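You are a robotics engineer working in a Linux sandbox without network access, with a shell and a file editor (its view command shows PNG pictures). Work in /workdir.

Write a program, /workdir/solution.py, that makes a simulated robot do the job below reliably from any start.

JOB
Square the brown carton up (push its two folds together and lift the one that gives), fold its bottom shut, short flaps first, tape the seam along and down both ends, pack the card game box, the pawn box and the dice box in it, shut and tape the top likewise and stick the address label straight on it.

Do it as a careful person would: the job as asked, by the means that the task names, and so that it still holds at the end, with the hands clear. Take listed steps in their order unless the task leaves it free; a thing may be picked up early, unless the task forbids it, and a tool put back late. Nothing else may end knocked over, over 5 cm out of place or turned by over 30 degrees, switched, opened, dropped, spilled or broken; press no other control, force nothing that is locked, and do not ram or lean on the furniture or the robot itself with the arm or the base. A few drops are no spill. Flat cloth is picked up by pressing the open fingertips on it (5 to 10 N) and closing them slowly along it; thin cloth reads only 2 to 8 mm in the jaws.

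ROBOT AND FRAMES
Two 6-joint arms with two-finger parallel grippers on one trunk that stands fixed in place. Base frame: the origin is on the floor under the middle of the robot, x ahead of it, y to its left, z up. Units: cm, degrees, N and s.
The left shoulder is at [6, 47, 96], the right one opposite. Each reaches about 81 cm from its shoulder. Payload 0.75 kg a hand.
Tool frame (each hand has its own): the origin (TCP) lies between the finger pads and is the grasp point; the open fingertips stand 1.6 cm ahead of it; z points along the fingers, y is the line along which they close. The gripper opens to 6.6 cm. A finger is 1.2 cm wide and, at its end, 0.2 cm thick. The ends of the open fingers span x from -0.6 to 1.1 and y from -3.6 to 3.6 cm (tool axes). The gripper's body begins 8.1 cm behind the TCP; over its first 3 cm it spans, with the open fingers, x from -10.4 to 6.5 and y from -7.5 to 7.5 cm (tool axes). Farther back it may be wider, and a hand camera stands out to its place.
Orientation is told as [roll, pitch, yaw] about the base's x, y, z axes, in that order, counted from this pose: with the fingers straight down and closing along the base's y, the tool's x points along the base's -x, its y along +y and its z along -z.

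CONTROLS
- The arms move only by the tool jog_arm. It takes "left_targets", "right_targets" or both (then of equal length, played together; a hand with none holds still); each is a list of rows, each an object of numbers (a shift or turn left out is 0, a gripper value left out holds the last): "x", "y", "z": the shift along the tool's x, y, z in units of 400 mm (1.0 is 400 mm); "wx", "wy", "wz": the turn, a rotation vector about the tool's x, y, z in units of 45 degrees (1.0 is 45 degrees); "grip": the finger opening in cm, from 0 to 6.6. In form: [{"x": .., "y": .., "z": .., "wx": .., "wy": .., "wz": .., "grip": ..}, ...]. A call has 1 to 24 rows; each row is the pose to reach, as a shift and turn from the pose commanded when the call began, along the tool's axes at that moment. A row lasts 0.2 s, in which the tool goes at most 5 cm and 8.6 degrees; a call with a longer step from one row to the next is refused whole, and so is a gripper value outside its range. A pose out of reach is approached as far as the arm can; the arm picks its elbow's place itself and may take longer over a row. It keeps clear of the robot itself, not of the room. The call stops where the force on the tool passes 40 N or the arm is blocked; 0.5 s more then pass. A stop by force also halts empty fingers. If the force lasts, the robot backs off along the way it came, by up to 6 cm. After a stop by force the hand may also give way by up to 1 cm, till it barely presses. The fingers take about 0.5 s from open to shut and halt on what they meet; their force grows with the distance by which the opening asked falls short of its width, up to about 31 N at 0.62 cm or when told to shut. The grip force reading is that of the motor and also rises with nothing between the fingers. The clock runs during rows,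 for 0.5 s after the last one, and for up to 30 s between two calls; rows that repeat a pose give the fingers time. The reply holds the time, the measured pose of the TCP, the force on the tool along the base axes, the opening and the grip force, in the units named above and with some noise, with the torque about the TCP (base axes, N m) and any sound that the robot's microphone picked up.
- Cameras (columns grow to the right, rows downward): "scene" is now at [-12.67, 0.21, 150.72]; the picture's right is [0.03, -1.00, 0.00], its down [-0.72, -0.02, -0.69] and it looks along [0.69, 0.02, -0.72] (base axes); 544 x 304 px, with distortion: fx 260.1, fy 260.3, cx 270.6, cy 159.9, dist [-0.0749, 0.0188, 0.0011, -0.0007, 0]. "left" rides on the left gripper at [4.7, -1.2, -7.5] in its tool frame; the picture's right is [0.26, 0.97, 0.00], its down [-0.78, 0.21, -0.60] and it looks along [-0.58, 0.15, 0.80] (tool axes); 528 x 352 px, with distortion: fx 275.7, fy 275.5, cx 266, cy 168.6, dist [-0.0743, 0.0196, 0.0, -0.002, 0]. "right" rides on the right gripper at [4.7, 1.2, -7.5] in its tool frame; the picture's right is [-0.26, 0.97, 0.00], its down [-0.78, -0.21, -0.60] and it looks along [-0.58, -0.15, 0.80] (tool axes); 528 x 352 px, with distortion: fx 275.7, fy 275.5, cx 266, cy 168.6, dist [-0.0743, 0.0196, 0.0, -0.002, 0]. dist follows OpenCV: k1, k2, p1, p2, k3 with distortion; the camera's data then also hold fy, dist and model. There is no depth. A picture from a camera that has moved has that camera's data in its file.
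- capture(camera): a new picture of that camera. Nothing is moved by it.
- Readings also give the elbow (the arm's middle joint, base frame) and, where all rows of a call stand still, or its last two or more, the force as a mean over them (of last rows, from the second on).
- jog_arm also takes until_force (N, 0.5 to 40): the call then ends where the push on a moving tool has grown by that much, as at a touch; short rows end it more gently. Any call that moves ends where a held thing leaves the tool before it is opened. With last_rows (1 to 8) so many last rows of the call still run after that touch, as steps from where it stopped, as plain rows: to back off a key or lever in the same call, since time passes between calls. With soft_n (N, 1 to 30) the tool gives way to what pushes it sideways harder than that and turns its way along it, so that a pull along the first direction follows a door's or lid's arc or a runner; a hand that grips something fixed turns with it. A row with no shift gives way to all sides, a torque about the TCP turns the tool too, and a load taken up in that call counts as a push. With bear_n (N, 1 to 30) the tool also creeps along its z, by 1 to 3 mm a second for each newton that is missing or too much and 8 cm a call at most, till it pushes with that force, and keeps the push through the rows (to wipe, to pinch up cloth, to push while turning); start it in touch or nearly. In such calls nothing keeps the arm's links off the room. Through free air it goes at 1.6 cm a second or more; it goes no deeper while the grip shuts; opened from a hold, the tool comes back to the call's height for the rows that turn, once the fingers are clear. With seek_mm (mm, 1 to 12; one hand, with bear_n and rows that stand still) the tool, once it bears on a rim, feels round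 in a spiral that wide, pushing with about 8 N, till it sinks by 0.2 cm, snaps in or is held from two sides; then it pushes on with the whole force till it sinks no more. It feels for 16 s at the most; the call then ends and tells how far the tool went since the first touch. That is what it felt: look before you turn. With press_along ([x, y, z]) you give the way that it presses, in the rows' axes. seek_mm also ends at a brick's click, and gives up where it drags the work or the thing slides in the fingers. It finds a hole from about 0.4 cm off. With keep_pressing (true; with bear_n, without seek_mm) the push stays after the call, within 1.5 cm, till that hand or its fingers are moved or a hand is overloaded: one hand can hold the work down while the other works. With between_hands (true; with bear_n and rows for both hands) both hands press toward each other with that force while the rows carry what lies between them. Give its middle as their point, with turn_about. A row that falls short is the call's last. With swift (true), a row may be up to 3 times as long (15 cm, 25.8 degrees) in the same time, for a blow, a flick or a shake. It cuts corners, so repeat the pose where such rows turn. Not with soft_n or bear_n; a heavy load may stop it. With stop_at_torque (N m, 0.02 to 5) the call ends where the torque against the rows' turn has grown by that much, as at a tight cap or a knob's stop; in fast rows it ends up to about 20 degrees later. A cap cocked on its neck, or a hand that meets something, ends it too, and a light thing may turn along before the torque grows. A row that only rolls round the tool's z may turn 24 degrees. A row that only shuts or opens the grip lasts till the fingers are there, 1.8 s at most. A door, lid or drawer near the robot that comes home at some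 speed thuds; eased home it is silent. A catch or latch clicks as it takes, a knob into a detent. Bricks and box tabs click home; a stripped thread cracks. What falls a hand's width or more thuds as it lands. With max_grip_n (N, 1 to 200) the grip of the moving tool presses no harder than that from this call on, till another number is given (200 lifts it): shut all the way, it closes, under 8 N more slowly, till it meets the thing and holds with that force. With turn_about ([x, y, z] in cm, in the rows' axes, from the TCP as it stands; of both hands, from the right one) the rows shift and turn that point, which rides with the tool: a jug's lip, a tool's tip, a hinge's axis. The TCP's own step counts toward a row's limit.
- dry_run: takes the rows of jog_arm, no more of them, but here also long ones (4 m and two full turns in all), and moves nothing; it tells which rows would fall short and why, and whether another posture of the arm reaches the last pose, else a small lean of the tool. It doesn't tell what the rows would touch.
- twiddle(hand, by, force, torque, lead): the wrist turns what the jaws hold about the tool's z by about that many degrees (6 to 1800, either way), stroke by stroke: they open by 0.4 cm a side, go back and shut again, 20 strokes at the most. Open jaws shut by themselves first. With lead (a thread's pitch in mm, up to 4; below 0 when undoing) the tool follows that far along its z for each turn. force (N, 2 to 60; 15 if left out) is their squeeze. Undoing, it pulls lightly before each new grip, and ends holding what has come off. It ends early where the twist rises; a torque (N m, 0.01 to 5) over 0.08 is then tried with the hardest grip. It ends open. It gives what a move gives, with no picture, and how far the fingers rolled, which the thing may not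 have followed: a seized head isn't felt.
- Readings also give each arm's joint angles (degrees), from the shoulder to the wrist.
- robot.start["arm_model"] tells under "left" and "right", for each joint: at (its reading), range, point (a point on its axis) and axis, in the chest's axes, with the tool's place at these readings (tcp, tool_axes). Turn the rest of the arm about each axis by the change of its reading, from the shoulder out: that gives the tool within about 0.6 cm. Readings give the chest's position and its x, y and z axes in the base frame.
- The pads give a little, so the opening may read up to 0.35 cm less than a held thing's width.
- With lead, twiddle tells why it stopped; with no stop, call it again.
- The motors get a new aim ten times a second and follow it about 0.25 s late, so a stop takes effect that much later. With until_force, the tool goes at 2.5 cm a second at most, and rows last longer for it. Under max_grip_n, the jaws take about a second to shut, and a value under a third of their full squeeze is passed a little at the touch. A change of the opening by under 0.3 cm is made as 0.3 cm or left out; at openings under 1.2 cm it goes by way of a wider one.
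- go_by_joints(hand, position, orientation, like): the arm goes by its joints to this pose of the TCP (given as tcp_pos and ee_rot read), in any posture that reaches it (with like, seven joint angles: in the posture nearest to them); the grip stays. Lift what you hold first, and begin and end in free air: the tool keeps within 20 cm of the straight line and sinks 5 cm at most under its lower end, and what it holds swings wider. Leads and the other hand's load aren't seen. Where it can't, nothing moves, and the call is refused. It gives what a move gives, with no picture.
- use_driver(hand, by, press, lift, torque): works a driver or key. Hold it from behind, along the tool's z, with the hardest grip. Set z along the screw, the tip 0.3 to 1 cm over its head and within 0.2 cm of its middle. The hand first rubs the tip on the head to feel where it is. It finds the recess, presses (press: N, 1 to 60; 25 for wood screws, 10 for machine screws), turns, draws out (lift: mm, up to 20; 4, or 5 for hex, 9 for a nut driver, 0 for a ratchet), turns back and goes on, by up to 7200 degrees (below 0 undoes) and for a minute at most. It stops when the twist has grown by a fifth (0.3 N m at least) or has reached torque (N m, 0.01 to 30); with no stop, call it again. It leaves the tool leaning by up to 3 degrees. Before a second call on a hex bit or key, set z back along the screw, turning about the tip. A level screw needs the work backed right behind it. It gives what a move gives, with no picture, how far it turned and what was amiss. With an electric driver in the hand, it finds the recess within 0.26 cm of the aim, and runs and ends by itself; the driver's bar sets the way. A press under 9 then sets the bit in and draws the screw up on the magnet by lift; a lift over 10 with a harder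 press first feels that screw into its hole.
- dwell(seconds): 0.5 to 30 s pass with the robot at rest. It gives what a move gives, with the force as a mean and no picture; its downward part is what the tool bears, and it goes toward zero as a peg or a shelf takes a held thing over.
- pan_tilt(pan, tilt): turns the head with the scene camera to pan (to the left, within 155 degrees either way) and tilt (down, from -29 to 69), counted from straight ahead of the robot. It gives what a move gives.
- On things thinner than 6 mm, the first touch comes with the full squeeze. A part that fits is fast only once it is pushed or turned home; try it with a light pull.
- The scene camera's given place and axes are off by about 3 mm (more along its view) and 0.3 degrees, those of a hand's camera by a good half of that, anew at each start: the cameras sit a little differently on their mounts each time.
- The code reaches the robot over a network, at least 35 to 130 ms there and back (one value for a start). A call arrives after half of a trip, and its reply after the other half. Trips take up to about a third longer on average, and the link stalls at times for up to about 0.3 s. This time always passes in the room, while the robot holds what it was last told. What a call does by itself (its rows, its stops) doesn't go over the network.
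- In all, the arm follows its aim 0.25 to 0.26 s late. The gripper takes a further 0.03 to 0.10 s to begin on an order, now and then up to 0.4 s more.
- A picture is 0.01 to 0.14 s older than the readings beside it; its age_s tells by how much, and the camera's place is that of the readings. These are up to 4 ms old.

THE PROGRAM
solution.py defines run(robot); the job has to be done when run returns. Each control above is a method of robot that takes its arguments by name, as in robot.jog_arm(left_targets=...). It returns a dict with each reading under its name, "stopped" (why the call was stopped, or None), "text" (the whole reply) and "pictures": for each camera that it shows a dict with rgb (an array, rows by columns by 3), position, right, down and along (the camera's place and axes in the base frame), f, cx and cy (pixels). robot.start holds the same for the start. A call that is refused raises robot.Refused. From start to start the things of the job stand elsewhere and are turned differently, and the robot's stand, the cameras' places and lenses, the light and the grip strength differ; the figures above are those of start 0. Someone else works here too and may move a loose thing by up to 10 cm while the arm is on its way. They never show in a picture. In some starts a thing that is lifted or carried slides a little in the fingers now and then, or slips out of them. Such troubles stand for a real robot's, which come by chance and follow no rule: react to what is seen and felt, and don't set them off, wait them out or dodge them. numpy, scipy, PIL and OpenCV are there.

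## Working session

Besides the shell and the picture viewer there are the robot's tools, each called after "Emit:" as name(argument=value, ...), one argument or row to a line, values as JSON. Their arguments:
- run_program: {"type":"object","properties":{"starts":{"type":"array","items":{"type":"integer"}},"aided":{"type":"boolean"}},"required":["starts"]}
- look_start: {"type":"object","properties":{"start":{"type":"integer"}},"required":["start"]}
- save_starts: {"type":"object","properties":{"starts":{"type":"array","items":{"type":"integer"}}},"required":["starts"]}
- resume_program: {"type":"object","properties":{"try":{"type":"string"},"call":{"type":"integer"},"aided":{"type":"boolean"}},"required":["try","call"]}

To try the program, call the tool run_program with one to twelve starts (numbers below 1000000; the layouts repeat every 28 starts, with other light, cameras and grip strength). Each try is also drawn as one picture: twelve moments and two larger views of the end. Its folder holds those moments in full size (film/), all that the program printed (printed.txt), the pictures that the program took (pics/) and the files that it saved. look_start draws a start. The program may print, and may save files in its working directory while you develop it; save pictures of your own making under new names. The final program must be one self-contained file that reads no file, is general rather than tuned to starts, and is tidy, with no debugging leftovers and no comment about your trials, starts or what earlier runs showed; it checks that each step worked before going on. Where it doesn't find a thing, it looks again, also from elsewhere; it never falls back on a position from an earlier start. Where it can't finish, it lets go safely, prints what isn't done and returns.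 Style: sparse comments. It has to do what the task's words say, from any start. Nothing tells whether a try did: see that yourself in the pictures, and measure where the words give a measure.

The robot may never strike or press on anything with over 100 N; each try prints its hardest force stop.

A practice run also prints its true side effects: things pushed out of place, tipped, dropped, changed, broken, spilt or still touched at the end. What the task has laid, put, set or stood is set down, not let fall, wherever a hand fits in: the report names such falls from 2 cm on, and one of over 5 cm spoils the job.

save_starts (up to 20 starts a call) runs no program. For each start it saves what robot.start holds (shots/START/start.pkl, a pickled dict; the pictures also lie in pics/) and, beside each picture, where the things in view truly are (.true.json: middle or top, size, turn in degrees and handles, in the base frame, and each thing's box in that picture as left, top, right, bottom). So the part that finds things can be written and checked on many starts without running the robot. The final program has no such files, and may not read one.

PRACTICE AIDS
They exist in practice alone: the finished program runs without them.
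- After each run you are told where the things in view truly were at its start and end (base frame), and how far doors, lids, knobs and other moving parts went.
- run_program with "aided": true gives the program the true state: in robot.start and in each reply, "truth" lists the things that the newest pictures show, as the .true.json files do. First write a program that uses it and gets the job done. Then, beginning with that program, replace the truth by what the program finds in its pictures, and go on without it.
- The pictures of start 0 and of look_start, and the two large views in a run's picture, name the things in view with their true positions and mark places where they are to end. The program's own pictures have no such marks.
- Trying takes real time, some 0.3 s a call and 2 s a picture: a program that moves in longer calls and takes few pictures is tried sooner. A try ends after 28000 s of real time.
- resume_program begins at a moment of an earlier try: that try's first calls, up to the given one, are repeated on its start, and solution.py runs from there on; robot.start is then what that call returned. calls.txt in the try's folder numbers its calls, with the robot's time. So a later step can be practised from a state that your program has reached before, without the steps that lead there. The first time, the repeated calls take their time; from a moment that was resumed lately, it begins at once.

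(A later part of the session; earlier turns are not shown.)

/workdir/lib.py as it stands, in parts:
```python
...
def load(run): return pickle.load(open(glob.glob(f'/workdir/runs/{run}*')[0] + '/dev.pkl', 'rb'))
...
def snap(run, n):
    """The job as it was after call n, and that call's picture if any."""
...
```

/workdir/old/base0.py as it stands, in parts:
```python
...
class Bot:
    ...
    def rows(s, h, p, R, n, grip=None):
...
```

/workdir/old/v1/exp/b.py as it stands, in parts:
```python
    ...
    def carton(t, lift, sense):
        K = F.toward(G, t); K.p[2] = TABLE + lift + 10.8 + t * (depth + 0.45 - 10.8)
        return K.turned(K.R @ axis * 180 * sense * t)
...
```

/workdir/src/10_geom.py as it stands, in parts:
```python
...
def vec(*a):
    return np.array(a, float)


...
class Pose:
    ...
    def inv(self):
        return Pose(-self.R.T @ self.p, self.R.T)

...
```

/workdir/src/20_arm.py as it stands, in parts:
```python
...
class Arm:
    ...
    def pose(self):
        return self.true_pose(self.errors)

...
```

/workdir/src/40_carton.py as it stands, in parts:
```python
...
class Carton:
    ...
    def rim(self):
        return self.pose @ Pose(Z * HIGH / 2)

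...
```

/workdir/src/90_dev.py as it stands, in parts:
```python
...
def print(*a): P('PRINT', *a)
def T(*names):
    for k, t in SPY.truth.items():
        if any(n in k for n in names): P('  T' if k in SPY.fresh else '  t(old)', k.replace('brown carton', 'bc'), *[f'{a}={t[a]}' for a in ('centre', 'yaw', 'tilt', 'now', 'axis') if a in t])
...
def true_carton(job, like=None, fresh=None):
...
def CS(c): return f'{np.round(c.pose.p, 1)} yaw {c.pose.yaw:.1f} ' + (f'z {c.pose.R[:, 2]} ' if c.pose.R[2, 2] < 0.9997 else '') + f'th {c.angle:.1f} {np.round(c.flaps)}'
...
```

```bash
cd /workdir; ./lg 070_start7 | tail -50 | cut -c1-200; for s in 8 16 17; do echo == $s; ./lq 070_start$s | cut -c1-230; done
```

```text
[26] C [46.3 -12.3 77.5] yaw 95.1 z [1 0.09 0] th 8.4 [0 -0 0 0]
[27] l tip [41.9 6.6 76.4] miss [-0.7 0 0.9 0.3 -0.2 0.1] F [-2.6 15.8 -1.8] w 0.0
[27] r tip [45.4 -27.7 80.7] miss [1.1 0.2 -0.9 0.2 0.3 0.1] F [0.7 -14.6 -1.4] w 6.62
[28] C [46.4 -12.1 78.5] yaw 95.4 z [1 0.09 -0] th 16.1 [0 -0 0 0]
[42] see [46.4 -17 84.3] yaw 96.5 z [0.99 0.11 0] th 89.1 [0 0 0 0] q0.99 err [-0 0.1] 0.2 th+0 [0 0 0 0]
[44] see [46.4 -17.1 84.3] yaw 96.6 z [0.99 0.12 0] th 89.3 [0 0 0 0] q0.99 err [-0 0.1] 0.5 th+1 [0 0 0 0]
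[46] r tip [35.9 -18.1 92.3] miss [-0.5 0.3 -0 -0 -0.1 -0.2] F [-1.9 -2.8 1.3] w 0.26
[53] scores [np.float64(8271.0), np.float64(6782.0)]
[53] see [42.4 -13.7 89] yaw -59.4 th 94.9 [0 0 0 0] q0.95 err [-0.3 0.1] 0.9 th+3 [0 0 -1 -0]
[56] see [42.5 -13.8 89] yaw -59.2 th 94.7 [0 0 0 0] q0.94 err [-0.3 0] 0.9 th+3 [0 0 -1 -0]
[60] C [42.8 -13.7 89.1] yaw -59.7 th 92.8 [17 20 1 0]
[62] see [42.3 -13.5 89] yaw -57.0 th 92.7 [35 35 0 0] q0.81 err [-0.2 -0.1] 2.6 th+2 [-2 -5 -1 -0]
[70] see [42.2 -13.4 89] yaw -57.4 th 92.4 [66 63 0 0] q0.94 err [-0.2 -0] 2.1 th+2 [0 -2 -1 -0]
[72] see [42.3 -13.4 89] yaw -56.9 th 92.4 [66 63 0 0] q0.95 err [-0.1 -0.1] 2.6 th+2 [0 -2 -1 -0]
[74] STOPPED jog_arm stopped in row 2 (right hand): the held thing left the tool; the commanded pose is now the measured one
[75] crease 1.92 3.9
[80] see [42.2 -13.4 89] yaw -56.2 th 92.4 [94 63 0 0] q0.95 err [-0.2 -0.1] 2.1 th+2 [-2 -2 -1 -0]
[82] see [42.2 -13.4 89] yaw -56.2 th 92.4 [94 63 0 0] q0.91 err [-0.2 -0.1] 2.1 th+2 [-2 -2 -1 -0]
[84] STOPPED jog_arm stopped in row 2 (right hand): the held thing left the tool; the commanded pose is now the measured one
[85] crease 1.98 3.1
[90] see [41.9 -12.9 89] yaw -57.3 th 92.4 [94 94 0 0] q0.95 err [-0.1 -0.1] 1.5 th+1 [-2 -2 -1 -0]
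[92] see [41.9 -12.9 89] yaw -57.3 th 92.4 [94 94 0 0] q0.92 err [-0.2 -0.1] 1.7 th+1 [-2 -2 -1 -0]
[94] r tip [34.9 -17.2 99.1] miss [-0.2 0.4 -0.1 -0.1 0.2 -0.4] F [-2 -1.7 1.1] w 0.26
[100] see [42.8 -14.3 89] yaw -30.8 th 92.4 [94 94 0 0] q0.97 err [-0.1 -0.2] 1.5 th+0 [-1 -2 -1 0]
[104] see [42.9 -14.2 89] yaw -30.8 th 92.4 [94 94 0 0] q0.96 err [-0.1 -0.1] 1.6 th+0 [-1 -2 -1 0]
[109] see [43 -14.4 89] yaw -31.2 th 92.2 [94 94 27 36] q0.94 err [0.1 -0] 1.6 th+0 [-1 -2 -1 0]
[112] STOPPED jog_arm stopped in row 3 (left hand): the force on the tool passed its limit at 40 N (the readings are from after the stop); the commanded pose is now the measured one
[112] PRINT stopped in row 3 (left hand): the force on the tool passed its limit at 40 N (the readings are from after the stop); the commanded pose is now the measured one; trying again
[112] at seal fold_long_flaps drive play
[119] see [35.7 -17.5 89] yaw -0.4 th 92.4 [94 94 72 3] q0.72 err [0.7 3.5] 41.7 th+2 [-1 -2 85 -26]
[122] see [35.6 -17.6 89] yaw -1.4 th 92.4 [94 94 72 3] q0.76 err [0.6 3.5] 40.8 th+2 [-1 -2 85 -26]
[130] C [35.2 -17.9 89] yaw -33.2 th 92.2 [95 108 -14 91]
[132] l tip [30.9 -16.9 93.7] miss [1.2 0.6 0.8 0.2 0.4 -0.8] F [-0.8 3.8 12.9] w 6.46
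[134] see [32.6 -22.6 89] yaw -62.7 th 92.4 [94 94 90 90] q0.64 err [1.5 0.3] -4.4 th+2 [-8 -14 113 -1]
[135] gun (0, 0)
[137] see tape gun q0.86 err [0.2 0.5] 2 
[137] gun (0, 0)
[140] see tape gun q0.86 err [-0.2 0.6] 2 
[142] r tip [47.1 -46.9 77] miss [-0.2 0.2 0.1 -0.2 -0.1 -0.1] F [0.5 -0.6 1.2] w 2.21
[147] G roller [-0.1 -0.4 0.7] turn [-0 -1 -0] 2.18
[188] G roller [1.5 -0.2 -1.5] turn [-0 6 -0] 2.18
[196] PRINT the tape has not stuck all along; trying again
[196] at seal lay_tape run stick
[201] see [32.3 -23.2 89] yaw -71.8 th 87.6 [94 94 3 69] q0.92 err [0.9 -0.1] -7.2 th-2 [-2 -2 18 16]
[203] PRINT the left arm has no posture for the work at [41 -18 106]; trying again
[203] at seal fold_long_flaps reach
[210] see [32.5 -23.1 89] yaw -71.2 th 91.5 [94 94 0 57] q0.92 err [1.1 -0] -6.6 th+2 [-2 -2 16 4]
[212] Traceback (most recent call last):
@run @experiment @close_end @insist @seal @fold_long_flaps @reach <run_path>.Failed: the left arm has no posture for the work at [41 -18 106]
[212] real time 821.26
== 8
runs/070_start8
[18] see pawn box q0.86 err [0.1 -0.5] 2 
[19] shift 7.13 lean (0, 5)
[130] G roller [0.3 0.2 0.4] turn [-1 0 0] 2.16
[138] far f4.8 sk6 sl0.0 y-0.3 (12.5,-0.3,-4.8) (12.3,0.2,-4.7)R (12.5,0.2,-1.8)R
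[153] top f4.8 sk0 sl0.4 y0.0 (8.8,0.5,1.6)R (8.4,-0.1,1.8) (5.8,0.0,1.6)R (3.3,0.3,1.5)R (0.5,0.3,1.6)R (-2.1,0.3,1.5)R (-4.7,-0.1,1.5)R (-6.5,0.2,1.5)R (-8.7,-0.1,1.5)R
[162] near f5.4 sk0 sl-0.3 y0.0 (-12.8,-0.0,-1.3) (-12.8,0.1,-1.7)R (-12.9,0.0,-5.2)R
[167] G roller [0.3 -1.4 -0.6] turn [-0 3 -5] 2.25
[352] boxes c [0.1 5.4 1.8] 1/0 p [0.3 -1.7 2.1] -0/3 d [0.1 -1.5 4.6] -0/3
[434] see tape gun q0.90 err [-0.5 0.3] 1 
[441] G roller [0.1 0.1 0.2] turn [-1 -0 -0] 2.16
[449] far f4.8 sk6 sl0.0 y-0.3 (-19.1,0.1,2.5)S (12.3,-0.6,-4.4) (12.5,-0.2,-4.5)R (12.6,-0.1,-1.8)R
[466] top f4.8 sk0 sl0.2 y0.0 (8.8,0.6,1.5)R (8.4,-0.3,1.5)R (6.2,-0.4,1.4)R (3.5,0.1,1.4)R (0.8,0.2,1.5)R (-1.8,0.2,1.5)R (-4.4,0.1,1.4)R (-6.9,-0.1,1.4)R (-9.3,0.0,1.4)R
[475] near f5.4 sk0 sl-0.9 y0.0 (-12.8,-0.1,-1.5) (-12.7,-0.2,-2.0)R (-12.7,-1.0,-5.6)R
[480] G roller [0.1 -1.5 -0.6] turn [-2 3 -5] 2.25
[562] C?
[562] T address label centre=[45.2, -11.5, 86.4] yaw=-122.0 tilt=0
[562] ALL DONE
[562] real time 1908.8

lowest carton quality 0.7
== 16
runs/070_start16
[18] see dice box q0.85 err [0.1 -0] -4 
[19] shift 12.5 lean (0, 0)
[130] G roller [0.3 0 -1.6] turn [2 5 -0] 2.18
[146] far f4.8 sk6 sl0.0 y-1.2 (12.6,1.0,-4.7) (12.5,1.5,-4.6)R (12.6,1.1,-1.7) (12.4,1.1,-1.5) (12.3,1.2,-1.4) (12.6,0.1,-4.8) (12.5,0.5,-4.8) (12.4,0.5,-1.8)R
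[163] top f4.8 sk0 sl0.7 y-0.9 (8.8,0.6,1.6) (8.6,-0.3,1.6)R (6.2,0.1,1.6)R (3.2,0.1,1.6)R (0.6,0.2,1.6)R (-2.2,0.2,1.6)R (-4.4,0.0,1.6)R (-6.6,0.1,1.6)R (-8.8,0.1,1.5)R
[171] near f5.4 sk0 sl-0.3 y-0.9 (-12.8,-0.1,-1.4) (-12.7,-0.3,-2.0)R (-12.6,-0.4,-5.3)R
[176] G roller [0.9 -0.3 -1.4] turn [1 5 -2] 2.18
[356] boxes c [0 5.2 1.8] 1/0 p [0.1 -2 2.3] -1/0 d [0.1 -1.5 4.8] 1/0
[444] G roller [0.1 -0 0] turn [1 1 -0] 2.18
[451] far f4.8 sk4 sl0.0 y-0.3 (-18.7,-0.0,2.3)S (12.6,-0.6,-4.7) (12.9,-0.1,-4.7)R (12.8,-0.1,-2.2)R
[467] top f4.8 sk0 sl0.2 y0.0 (8.6,-0.1,1.4)R (8.1,-0.7,1.5) (6.0,-0.7,1.4)R (3.3,-0.6,1.4)R (0.8,-0.5,1.4)R (-2.0,-0.5,1.4)R (-4.7,-0.6,1.4)R (-7.1,-0.4,1.3)R (-8.6,-0.5,1.4)R
[476] near f5.4 sk0 sl-1.0 y0.0 (-12.4,-0.5,-1.2)R (-12.4,-0.5,-1.4) (-12.4,-1.2,-5.1)R
[482] G roller [0.3 -0.6 0.2] turn [-1 1 -2] 2.18
[561] C?
[561] T address label centre=[45.9, -9.5, 86.4] yaw=-126.0 tilt=0
[561] ALL DONE
[561] real time 1862.52

lowest carton quality 0.65
== 17
runs/070_start17
[19] shift 8.13 lean (0, 0)
[130] G roller [-0 -0.4 -0.1] turn [-1 2 -0] 2.18
[138] far f4.8 sk7 sl0.0 y-0.3 (12.4,0.1,-4.1) (12.3,0.4,-3.9)R (12.3,0.4,-0.9)R
[154] top f5.6 sk0 sl-0.2 y0.0 (8.6,0.1,1.6) (8.7,0.0,1.8) (8.7,0.2,1.6)R (6.0,-0.1,1.6)R (3.3,0.0,1.5)R (0.5,0.2,1.6)R (-2.0,0.3,1.6)R (-4.6,-0.1,1.5)R (-6.5,0.1,1.5)R (-10.0,0.5,1.5)R
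[163] near f5.4 sk0 sl-0.8 y0.0 (-12.9,0.2,-1.1) (-13.0,0.3,-1.2)R (-12.8,0.3,-5.0)R
[168] G roller [-0.4 -1.8 -0.4] turn [1 2 -6] 2.27
[303] PRINT the dice box has moved; trying again
[303] at pack put_in relay pick confirm
[318] PRINT the dice box slipped out of the fingers; trying again
[318] at pack put_in relay pick move drive play check_holds
[327] inside 51
[327] boxes c [-0.4 4.6 1.8] 4/0 p [0.1 -2.5 2.1] -2/3 d [-37.2 -10.1 1] 46/0
[329] inside 38
[329] boxes c [-0.4 4.6 1.8] 4/0 p [0.1 -2.5 2.1] -2/3 d [-37.2 -10.1 1] 46/0
[370] boxes c [-0.4 4.7 1.8] 4/0 p [0.1 -2.4 2.1] -2/3 d [-0 -1.7 4.6] -1/3
[404] crease 2.07 1.9
[456] G roller [0.1 -0.4 -0] turn [-1 1 -1] 2.18
[464] far f4.8 sk6 sl0.0 y-0.3 (-18.8,0.3,2.8)S (12.4,-0.5,-4.4) (12.2,-0.1,-4.4)R (12.4,-0.2,-1.6)R
[481] top f4.8 sk0 sl-0.1 y0.0 (8.7,-0.1,1.5)R (8.4,-0.5,1.5) (6.0,-0.8,1.4)R (3.2,-0.6,1.4)R (0.5,-0.2,1.4)R (-2.2,-0.2,1.4)R (-4.7,-0.5,1.4)R (-7.3,-0.2,1.4)R (-9.4,-0.2,1.4)R
[489] SOUND heard: rip, snap, rip
[489] near f5.4 sk0 sl-1.1 y0.0 (-14.5,-0.2,2.7)R (-12.8,-0.3,-1.3) (-12.7,-0.7,-1.8)R (-12.6,-0.8,-5.2)R
[494] G roller [-0.1 -1.4 -0.2] turn [0 2 -5] 2.27
[574] C?
[574] T address label centre=[43.5, -9.8, 86.4] yaw=-123.0 tilt=0
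[574] ALL DONE
[574] real time 1896.86

lowest carton quality 0.74
```

```bash
cd /workdir && cat lib.py | head -60; cat zoom; python3 - <<'E'
from lib import *
import pickle
d=pickle.load(open('runs/070_start7/dev.pkl','rb'))
for e in d['log']:
    if 103<=e['n']<=116: print(e['n'], e['call'], e['clock'], e['left_tcp_pos'], e['left_ft_force'], e['left_gripper_width'], '|', e['right_tcp_pos'], e['right_ft_force'], e['right_gripper_width'])
print(sorted(k for k in d['pics'] if 100<=k<=135))
E
ls runs/070_start7/film
```

```text
# offline access to the library: from lib import *
import glob, pickle, os, functools
exec(''.join(open(f).read() for f in sorted(glob.glob('/workdir/src/[1-9]*.py'))))
del print
@functools.lru_cache(4)
def load(run): return pickle.load(open(glob.glob(f'/workdir/runs/{run}*')[0] + '/dev.pkl', 'rb'))
class SPY: n = 0; truth = {}; fresh = {}
def snap(run, n):
    """The job as it was after call n, and that call's picture if any."""
    old = load(run)
    j = Job.__new__(Job); j.__dict__.update(unpack(pickle.loads(old['snaps'][n]))); j.arms = (j.left, j.right)
    for a in j.arms: a.__dict__.setdefault('cargo', np.zeros((0, 3)))
    j.__dict__.setdefault('things', {})
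    if old.get('backdrop'): j.backdrop = unpack(old['backdrop'])
    else:
        src = old if 5 in old['pics'] else load('007'); c = Camera(*src['pics'][min(src['pics'])]); j.backdrop = c
    SPY.truth = {}; SPY.n = n
    for e in old['log']:
        if e['n'] <= n: SPY.truth.update(e['truth']); SPY.fresh = e['truth']
    cam = None
    if n in old['pics']:
        cam = Camera(*old['pics'][n]); cam = cam.at(cam.pose if cam.name == 'scene' else getattr(j, cam.name).camera_pose())
    return j, cam
def flush(): print('\n'.join(re.sub(r' +', ' ', l) for l in LINES)); LINES.clear()
def dsnap(n, call=None):
    old = pickle.load(open(f'/workdir/tmp/dry{n}/dev.pkl', 'rb')); j = Job.__new__(Job); j.__dict__.update(unpack(pickle.loads(old['snaps'][call or max(old['snaps'])]))); j.arms = (j.left, j.right); return j
#!/usr/bin/env python3
# zoom run:call ... : crops of scene pictures round the carton -> tmp/m.png
from lib import *
tiles = []
for a in sys.argv[1:]:
    run, n = a.split(':'); j, cam = snap(run, int(n)); c = cam.project(j.carton.rim.p); k = 3.2; size = 380
    im = cv2.warpAffine(cam.image, np.c_[np.eye(2) * k, size / 2 - k * c], (size, size), flags=cv2.INTER_CUBIC)
    im = (255 * (im.clip(0, 255) / 255) ** 0.7).astype(np.uint8); cv2.putText(im, a, (3, 14), 0, 0.5, (255, 255, 0), 1); tiles.append(im)
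sheet(tiles, min(4, len(tiles)))
103 jog_arm 218.5 [46.38, -4.92, 105.71] [-8.0, 6.7, -3.3] 2.59 | [36.42, -23.15, 105.92] [-3.2, -2.2, -1.4] 2.62
00_0s.png
01_27s.png
02_47s.png
03_83s.png
04_115s.png
05_141s.png
06_194s.png
07_229s.png
08_285s.png
09_333s.png
10_381s.png
11_406s.pngTraceback (most recent call last):
  File "<stdin>", line 5, in <module>
KeyError: 'clock'
```

```bash
cd /workdir && python3 - <<'E'
from lib import *
d=load('070_start7')
for e in d['log']:
    if 103<=e['n']<=116 and 'clock' in e:
        j,_=snap('070_start7',e['n']); rim=j.carton.rim
        L,R=j.left,j.right
        print(e['n'], e['call'], e['clock'], rim.inv()@L.pose@vec(.5,L.opening/2,1.6), rim.inv()@L.goal@vec(.5,L.opening/2,1.6), e['left_ft_force'], e['left_gripper_width'], '|', rim.inv()@R.pose@vec(0,-R.opening/2,1.6), rim.inv()@R.goal@vec(0,-R.opening/2,1.6), e['right_ft_force'], e['right_gripper_width'])
print(sorted(k for k in d['pics'] if 100<=k<=135))
for n in (104,109,113):
    j,_=snap('070_start7',n); print(n, CS(true_carton(j,j.carton)), CS(j.carton))
E
./zoom 070_start7:104 070_start7:109 070_start7:113 070_start7:119
```

```text
103 jog_arm 218.5 [-1.37 10.36  9.82] [-1.5 10.4 10. ] [-8.0, 6.7, -3.3] 2.59 | [ -1.3  -10.44  10.04] [ -1.5  -10.41   9.99] [-3.2, -2.2, -1.4] 2.62
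105 jog_arm 220.5 [-1.52  9.25  5.87] [-1.5  9.4  6. ] [7.7, -7.8, 1.4] 2.59 | [-1.37 -9.46  5.95] [-1.5  -9.41  5.99] [0.7, 0.1, 2.9] 2.62
106 jog_arm 221.7 [-1.35  8.38  5.7 ] [-1.5   7.57  5.96] [-5.6, 9.5, -2.4] 2.62 | [-1.42 -7.52  5.98] [-1.5  -7.6   5.94] [-4.5, -4.9, -1.5] 2.69
107 jog_arm 222.9 [-1.35  7.58  5.56] [-1.5   6.34  5.7 ] [-4.7, 12.5, -0.1] 2.62 | [-1.32 -6.48  5.8 ] [-1.5  -6.37  5.68] [-6.7, -7.4, 0.7] 2.69
108 jog_arm 224.0 [-1.58  6.    5.11] [-1.48  4.97  5.  ] [2.9, 7.7, 4.1] 2.72 | [-1.4  -5.01  4.88] [-1.5  -4.96  5.  ] [-7.2, -8.6, 0.9] 2.69
110 jog_arm 226.3 [-2.43  4.43  5.02] [-2.31  3.94  3.88] [7.8, 1.2, 5.5] 2.72 | [-1.2  -3.81  3.65] [-0.64 -3.82  3.94] [-6.6, -5.3, 2.2] 2.43
111 jog_arm 227.8 [-4.61  0.17  5.94] [-3.46  3.16  2.03] [8.8, -8.9, 18.0] 1.79 | [-0.41 -2.94  1.77] [ 0.5  -3.02  2.11] [-0.9, 3.7, 6.5] 1.44
112 jog_arm 229.2 [-4.18  0.    6.32] [-4.18  0.    6.32] [-0.1, 3.3, 4.4] 1.5 | [ 0.11 -2.8   0.57] [ 0.11 -2.8   0.57] [-0.4, -0.6, 1.4] 1.02
114 jog_arm 233.6 [-7.74  6.4  13.84] [-7.38  6.97 12.76] [5.9, -6.7, 1.6] 6.59 | [  0.15 -12.37  11.35] [  0.1  -12.41  10.51] [0.2, 0.4, -3.3] 6.59
115 go_by_joints 235.8 [-52.51  49.65  12.59] [-52.51  49.65  12.59] [2.2, 1.1, 0.9] 6.59 | [  0.15 -12.38  11.35] [  0.1  -12.41  10.51] [1.0, 0.4, -3.6] 6.59
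116 jog_arm 236.6 [-52.76  49.51  12.39] [-52.79  49.52  12.45] [2.9, 1.2, 1.7] 6.59 | [  0.15 -12.38  11.35] [  0.1  -12.41  10.51] [-0.5, 0.3, -2.6] 6.59
[100, 104, 109, 113, 119, 122, 130, 134, 135]
104 [ 43.  -14.1  89. ] yaw -32.5 th 92.0 [95. 96.  1. -0.] [ 42.8 -14.3  89. ] yaw -30.8 th 92.4 [94. 94.  0.  0.]
109 [ 42.9 -14.4  89. ] yaw -32.7 th 92.1 [95. 96. 28. 36.] [ 43.  -14.4  89. ] yaw -31.2 th 92.2 [94. 94. 27. 36.]
113 [ 36.1 -19.1  88.9] yaw -47.2 th 88.8 [95. 96. 12. 55.] [ 43.  -14.4  89. ] yaw -31.2 th 92.2 [94. 94. 70. 70.]
```

View /workdir/tmp/m.png

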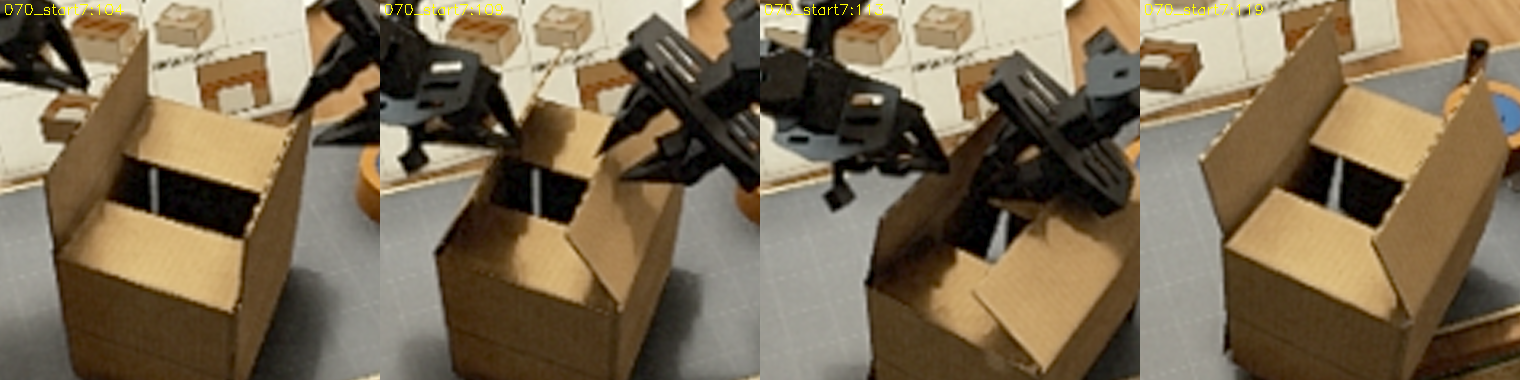

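```bash
cd /workdir && cat > longs <<'E'
#!/usr/bin/env python3
from lib import *
for run in sys.argv[1:]:
    d=load(run); rows=[]
    for e in d['log']:
        if 'fold_long_flaps' in e['fn'] and e['fn'][-3:-1]==['drive','play'][:2] or (e['fn'][-3:]==['fold_long_flaps','drive','play']):
            j,_=snap(run,e['n']); rim=j.carton.rim; L,R=j.left,j.right
            rows.append((e['n'], rim.R.T@(L.pose@(1.6*Z)-L.goal@(1.6*Z)), rim.R.T@(R.pose@(1.6*Z)-R.goal@(1.6*Z))))
    for k in range(0,len(rows),7):
        r=rows[k:k+7]
        print(run[-7:], r[0][0], 'L', ' '.join(f'({a[1]:.1f},{a[2]:.1f})' for _,a,b in r), 'R', ' '.join(f'({-b[1]:.1f},{b[2]:.1f})' for _,a,b in r))
E
chmod +x longs; ./longs 067_start2 067_start13 068_start1 068_start3 068_start4 068_start5 070_start7 070_start8 070_start16 070_start17; grep -h "\[94. 94. [1-4][0-9]. [1-4][0-9]" runs/06[78]*/log.txt runs/070*/log.txt | tr -s ' ' | cut -c1-140
```

```text
_start2 104 L (-0.3,-0.3) (0.4,-0.2) (1.0,-0.0) (0.4,-0.0) (0.1,-0.7) (-0.9,-0.3) (-1.0,0.2) R (-0.1,-0.2) (0.1,-0.2) (0.3,-0.1) (0.1,-0.1) (-0.1,-0.2) (-0.2,-0.3) (0.1,0.0)
_start2 446 L (0.0,-0.3) (0.4,-0.2) (0.8,-0.1) (0.8,0.1) (-0.3,-0.8) (-1.3,-0.3) (-1.1,0.1) R (0.1,-0.2) (0.1,-0.3) (0.2,-0.2) (0.1,-0.2) (-0.3,-0.2) (-0.2,-0.4) (0.0,-0.2)
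start13 103 L (-0.1,-0.5) (0.4,-0.4) (0.9,-0.2) (0.5,-0.3) (-0.1,-1.0) (-1.3,-0.9) (-1.2,0.2) R (-0.0,0.0) (0.1,-0.1) (0.0,-0.1) (0.1,-0.1) (-0.1,-0.3) (-0.2,-0.3) (0.0,0.1)
start13 409 L (-0.2,-0.2) (0.3,-0.2) (0.8,-0.0) (0.6,0.1) (-0.0,-0.2) (-1.1,-0.3) (-0.9,0.2) R (0.0,-0.2) (0.0,-0.1) (0.1,-0.1) (0.1,-0.2) (-0.1,-0.2) (-0.1,-0.3) (0.1,-0.0)
_start1 104 L (-0.1,-0.3) (0.6,-0.0) (1.0,0.1) (0.5,0.1) (0.2,-0.2) (-0.9,0.0) (-0.9,0.6) R (0.0,-0.1) (0.0,-0.1) (0.0,0.0) (0.1,-0.1) (-0.0,-0.4) (-0.2,-0.4) (-0.0,0.1)
_start1 136 L (-0.8,2.7) (-0.2,2.4) (-0.2,2.5) (-0.2,2.5) (0.0,2.5) (-1.1,1.6) (-0.8,0.9) R (0.0,-0.1) (0.0,-0.1) (-0.2,0.1) (-0.2,0.1) (0.1,-0.2) (-0.0,-0.6) (-0.1,0.1)
_start1 156 L (-0.9,3.3) (-0.3,2.4) (-0.2,1.9) (-0.2,1.9) (0.2,2.6) (-1.0,1.8) (-0.8,0.9) R (0.0,-0.1) (-0.1,-0.1) (-0.3,0.1) (-0.3,0.1) (-0.1,-0.1) (-0.0,-0.6) (-0.0,0.1)
_start1 176 L (-1.1,3.2) (-0.1,2.9) (-0.1,2.5) (-0.1,2.5) (0.0,2.4) (-1.2,1.6) (-0.8,0.9) R (0.1,-0.1) (0.1,-0.0) (-0.1,0.0) (-0.2,0.2) (-0.0,0.0) (-0.0,-0.4) (-0.0,0.1)
_start3 102 L (-0.1,-0.2) (0.5,-0.1) (1.0,0.1) (0.4,-0.1) (-0.0,-0.6) (-0.8,-0.1) (-0.7,0.3) R (-0.0,0.0) (0.0,-0.0) (0.1,-0.0) (-0.0,0.0) (-0.1,-0.3) (-0.2,-0.4) (0.0,0.2)
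_start3 395 L (-0.1,-0.1) (0.4,0.1) (0.8,0.2) (0.6,0.2) (-0.2,-0.2) (-0.7,0.1) (-0.7,0.2) R (0.1,-0.0) (-0.0,0.1) (-0.0,0.2) (-0.0,0.3) (-0.3,0.2) (-0.2,0.0) (-0.1,0.2)
_start4 103 L (-0.3,-0.6) (0.5,-0.3) (0.9,-0.2) (0.6,-0.3) (-0.1,-0.9) (-0.9,-0.7) (-0.8,0.1) R (-0.0,-0.0) (-0.0,-0.1) (-0.0,0.0) (-0.1,0.1) (-0.1,-0.1) (-0.3,-0.2) (0.0,0.2)
_start4 418 L (-0.2,-0.4) (0.4,-0.2) (0.7,-0.1) (0.6,0.1) (0.4,-0.1) (-1.0,-0.2) (-1.1,-0.0) R (0.2,0.0) (0.0,0.1) (0.1,0.1) (0.1,0.2) (-0.3,0.2) (-0.1,0.0) (0.2,0.0)
_start5 104 L (-0.3,-0.3) (0.5,-0.3) (1.1,-0.1) (0.5,-0.3) (-1.7,-1.4) (0.3,-1.5) (1.1,0.1) R (-0.0,0.1) (-0.1,-0.0) (0.0,-0.0) (0.0,-0.2) (-0.1,-0.3) (-0.6,0.3) (-0.5,1.8)
_start5 125 L (-0.4,-0.6) (-0.1,-0.4) (-0.1,-0.4) (-0.1,-0.6) (0.6,-0.2) (-0.6,-0.9) (-0.7,0.3) R (-0.1,0.0) (-0.1,-0.0) (-0.1,0.0) (-0.1,0.1) (-0.3,-0.2) (-0.1,-0.4) (-0.0,0.2)
_start5 424 L (-0.1,-0.1) (0.3,0.0) (0.7,0.2) (0.6,0.2) (-0.6,-0.5) (-1.0,-0.1) (-0.8,0.2) R (0.1,-0.1) (0.0,-0.1) (0.2,-0.2) (0.2,-0.0) (-0.1,-0.2) (-0.2,-0.3) (-0.0,-0.0)
_start5 499 L (-0.1,-1.9) (0.1,-1.3) (0.1,-1.3) (0.1,-1.3) (0.1,-1.3) (0.1,-1.3) (0.2,0.2) R (0.1,-0.1) (0.1,-0.1) (0.1,-0.1) (0.1,-0.2) (0.1,-0.2) (0.2,-0.3) (0.3,-0.1)
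_start7 105 L (-0.2,-0.1) (0.8,-0.3) (1.2,-0.1) (1.0,0.1) (0.5,1.1) (-3.0,4.0) (0.0,0.0) R (0.0,-0.0) (-0.1,0.0) (0.1,0.1) (0.1,-0.1) (-0.0,-0.3) (-0.1,-0.4) (-0.0,0.0)
_start7 123 L (-0.1,-0.4) (-0.1,-0.1) (-0.1,-0.1) (-0.1,-0.1) (0.3,-0.2) (0.8,-0.7) (0.4,-1.0) R (0.1,-0.1) (-0.3,0.1) (-0.3,0.0) (-0.0,0.0) (-0.0,-0.1) (-0.2,-0.2) (0.4,-0.0)
_start8 105 L (0.0,-0.1) (0.5,-0.1) (1.1,0.0) (0.3,-0.2) (-0.3,-0.6) (-1.7,-0.0) (-1.6,0.0) R (-0.2,-0.0) (-0.0,0.0) (-0.1,0.1) (-0.1,0.1) (-0.3,-0.1) (-0.2,-0.4) (-0.1,0.1)
_start8 416 L (0.0,-0.2) (0.3,-0.4) (1.0,-0.2) (0.7,-0.2) (0.6,0.1) (-2.2,-0.2) (-2.4,-0.0) R (-0.1,0.4) (-0.0,0.1) (0.1,0.0) (0.0,0.0) (-0.3,-0.0) (-0.4,-0.2) (0.0,0.1)
start16 104 L (-0.1,-0.2) (0.5,-0.1) (0.9,0.1) (0.5,0.0) (0.0,0.6) (-2.1,-0.1) (-2.1,0.4) R (-0.0,0.0) (0.1,-0.1) (0.0,-0.1) (-0.0,-0.2) (-0.2,-0.4) (-0.3,-0.2) (-0.1,0.1)
start16 419 L (-0.1,-0.2) (0.4,-0.2) (0.8,-0.0) (0.3,-0.1) (0.7,0.4) (-1.9,-0.2) (-1.7,0.3) R (-0.0,-0.0) (0.1,-0.2) (0.2,-0.2) (-0.1,-0.3) (-0.3,-0.1) (-0.3,0.0) (0.1,0.0)
start17 104 L (-0.2,-0.1) (0.5,0.0) (1.0,0.2) (0.3,-0.1) (0.4,0.4) (-1.7,-0.1) (-1.8,0.3) R (-0.0,0.0) (0.0,-0.1) (0.0,-0.0) (0.0,-0.0) (-0.1,-0.2) (-0.2,-0.3) (-0.1,0.2)
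start17 431 L (-0.0,-0.1) (0.4,-0.1) (0.8,0.1) (0.6,0.2) (0.8,0.6) (-0.5,2.0) (-2.0,0.2) R (-0.1,0.4) (0.1,0.1) (0.0,0.1) (0.0,0.1) (-0.3,0.0) (-0.3,-0.1) (0.1,0.2)
[107] see [ 42.9 -14.6 89. ] yaw -32.5 th 92.4 [94. 94. 36. 33.] q0.82 err [-0.1 -0.2] -0.5 th+0 [-2. -2. 0. -0.]
[413] see [ 42.9 -14.6 81.2] yaw -32.9 th 92.0 [94. 94. 33. 36.] q0.76 err [-0. -0.1] -0.7 th-0 [ 0. -1. 1. 2.]
[108] see [ 44.7 -14.7 89. ] yaw -33.6 th 92.4 [94. 94. 36. 36.] q0.74 err [-0.2 -0.5] -0.6 th+0 [-3. -3. 1. 2.]
[450] see [ 44.6 -15. 81.2] yaw -31.7 th 92.4 [94. 94. 24. 42.] q0.70 err [-0.2 -0.5] 1.0 th+0 [ 1. -1. -6. 9.]
[108] see [ 43.1 -14.3 89. ] yaw -31.7 th 92.4 [94. 94. 33. 39.] q0.94 err [-0.2 0. ] 1.7 th+1 [-2. -2. -2. 5.]
[106] see [ 43.5 -14.3 89. ] yaw -31.8 th 92.4 [94. 94. 36. 33.] q0.92 err [ 0.1 -0. ] 1.6 th+0 [-1. -0. -2. -0.]
[399] see [ 43.2 -14.5 81.2] yaw -32.8 th 92.4 [94. 94. 30. 42.] q0.83 err [-0.3 -0. ] 0.6 th+0 [-0. 0. -2. 9.]
[107] see [ 43.2 -14.6 89. ] yaw -33.5 th 92.4 [94. 94. 33. 36.] q0.93 err [-0. -0.4] -0.4 th+0 [-3. -2. -2. 2.]
[422] see [ 42.7 -15.1 81.2] yaw -33.7 th 92.4 [94. 94. 27. 42.] q0.87 err [-0.3 -0.5] -0.7 th+0 [-0. 1. -2. 10.]
[108] see [ 43.5 -14.5 89. ] yaw -31.8 th 91.8 [94. 94. 36. 36.] q0.96 err [ 0.2 -0.2] 1.2 th-1 [-2. -2. -2. 2.]
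[428] see [ 43.3 -14.8 81.2] yaw -32.6 th 92.4 [94. 94. 30. 33.] q0.94 err [ 0. -0.2] 0.3 th+1 [-1. -2. -1. 1.]
[108] see [ 43.2 -14.6 89. ] yaw -33.8 th 92.4 [94. 94. 33. 33.] q0.90 err [-0. -0.1] -1.2 th+0 [-2. -1. -2. -2.]
[423] see [ 42.9 -14.8 81.2] yaw -33.2 th 91.0 [94. 94. 36. 39.] q0.85 err [-0.1 -0.2] -1.0 th-1 [ 0. -1. 1. 3.]
[108] see [ 43.3 -14.3 89. ] yaw -32.4 th 91.3 [94. 94. 36. 33.] q0.95 err [ 0.3 -0.3] 0.8 th+0 [-1. -0. -2. -0.]
[435] see [ 43. -14.7 81.2] yaw -33.5 th 92.1 [94. 94. 30. 36.] q0.92 err [ 0. -0.3] 0.0 th-0 [-1. -0. -2. 3.]
[109] see [ 43. -14.4 89. ] yaw -31.2 th 92.2 [94. 94. 27. 36.] q0.94 err [ 0.1 -0. ] 1.6 th+0 [-1. -2. -1. 0.]
[109] see [ 43. -14.7 89. ] yaw -31.7 th 92.4 [94. 94. 39. 33.] q0.91 err [ 0. -0.3] 0.7 th+0 [-2. -2. 2. -0.]
[420] see [ 42.7 -15.2 81.2] yaw -32.5 th 92.4 [94. 94. 33. 36.] q0.86 err [-0.1 -0.3] 0.1 th+0 [-1. -1. 1. 3.]
```

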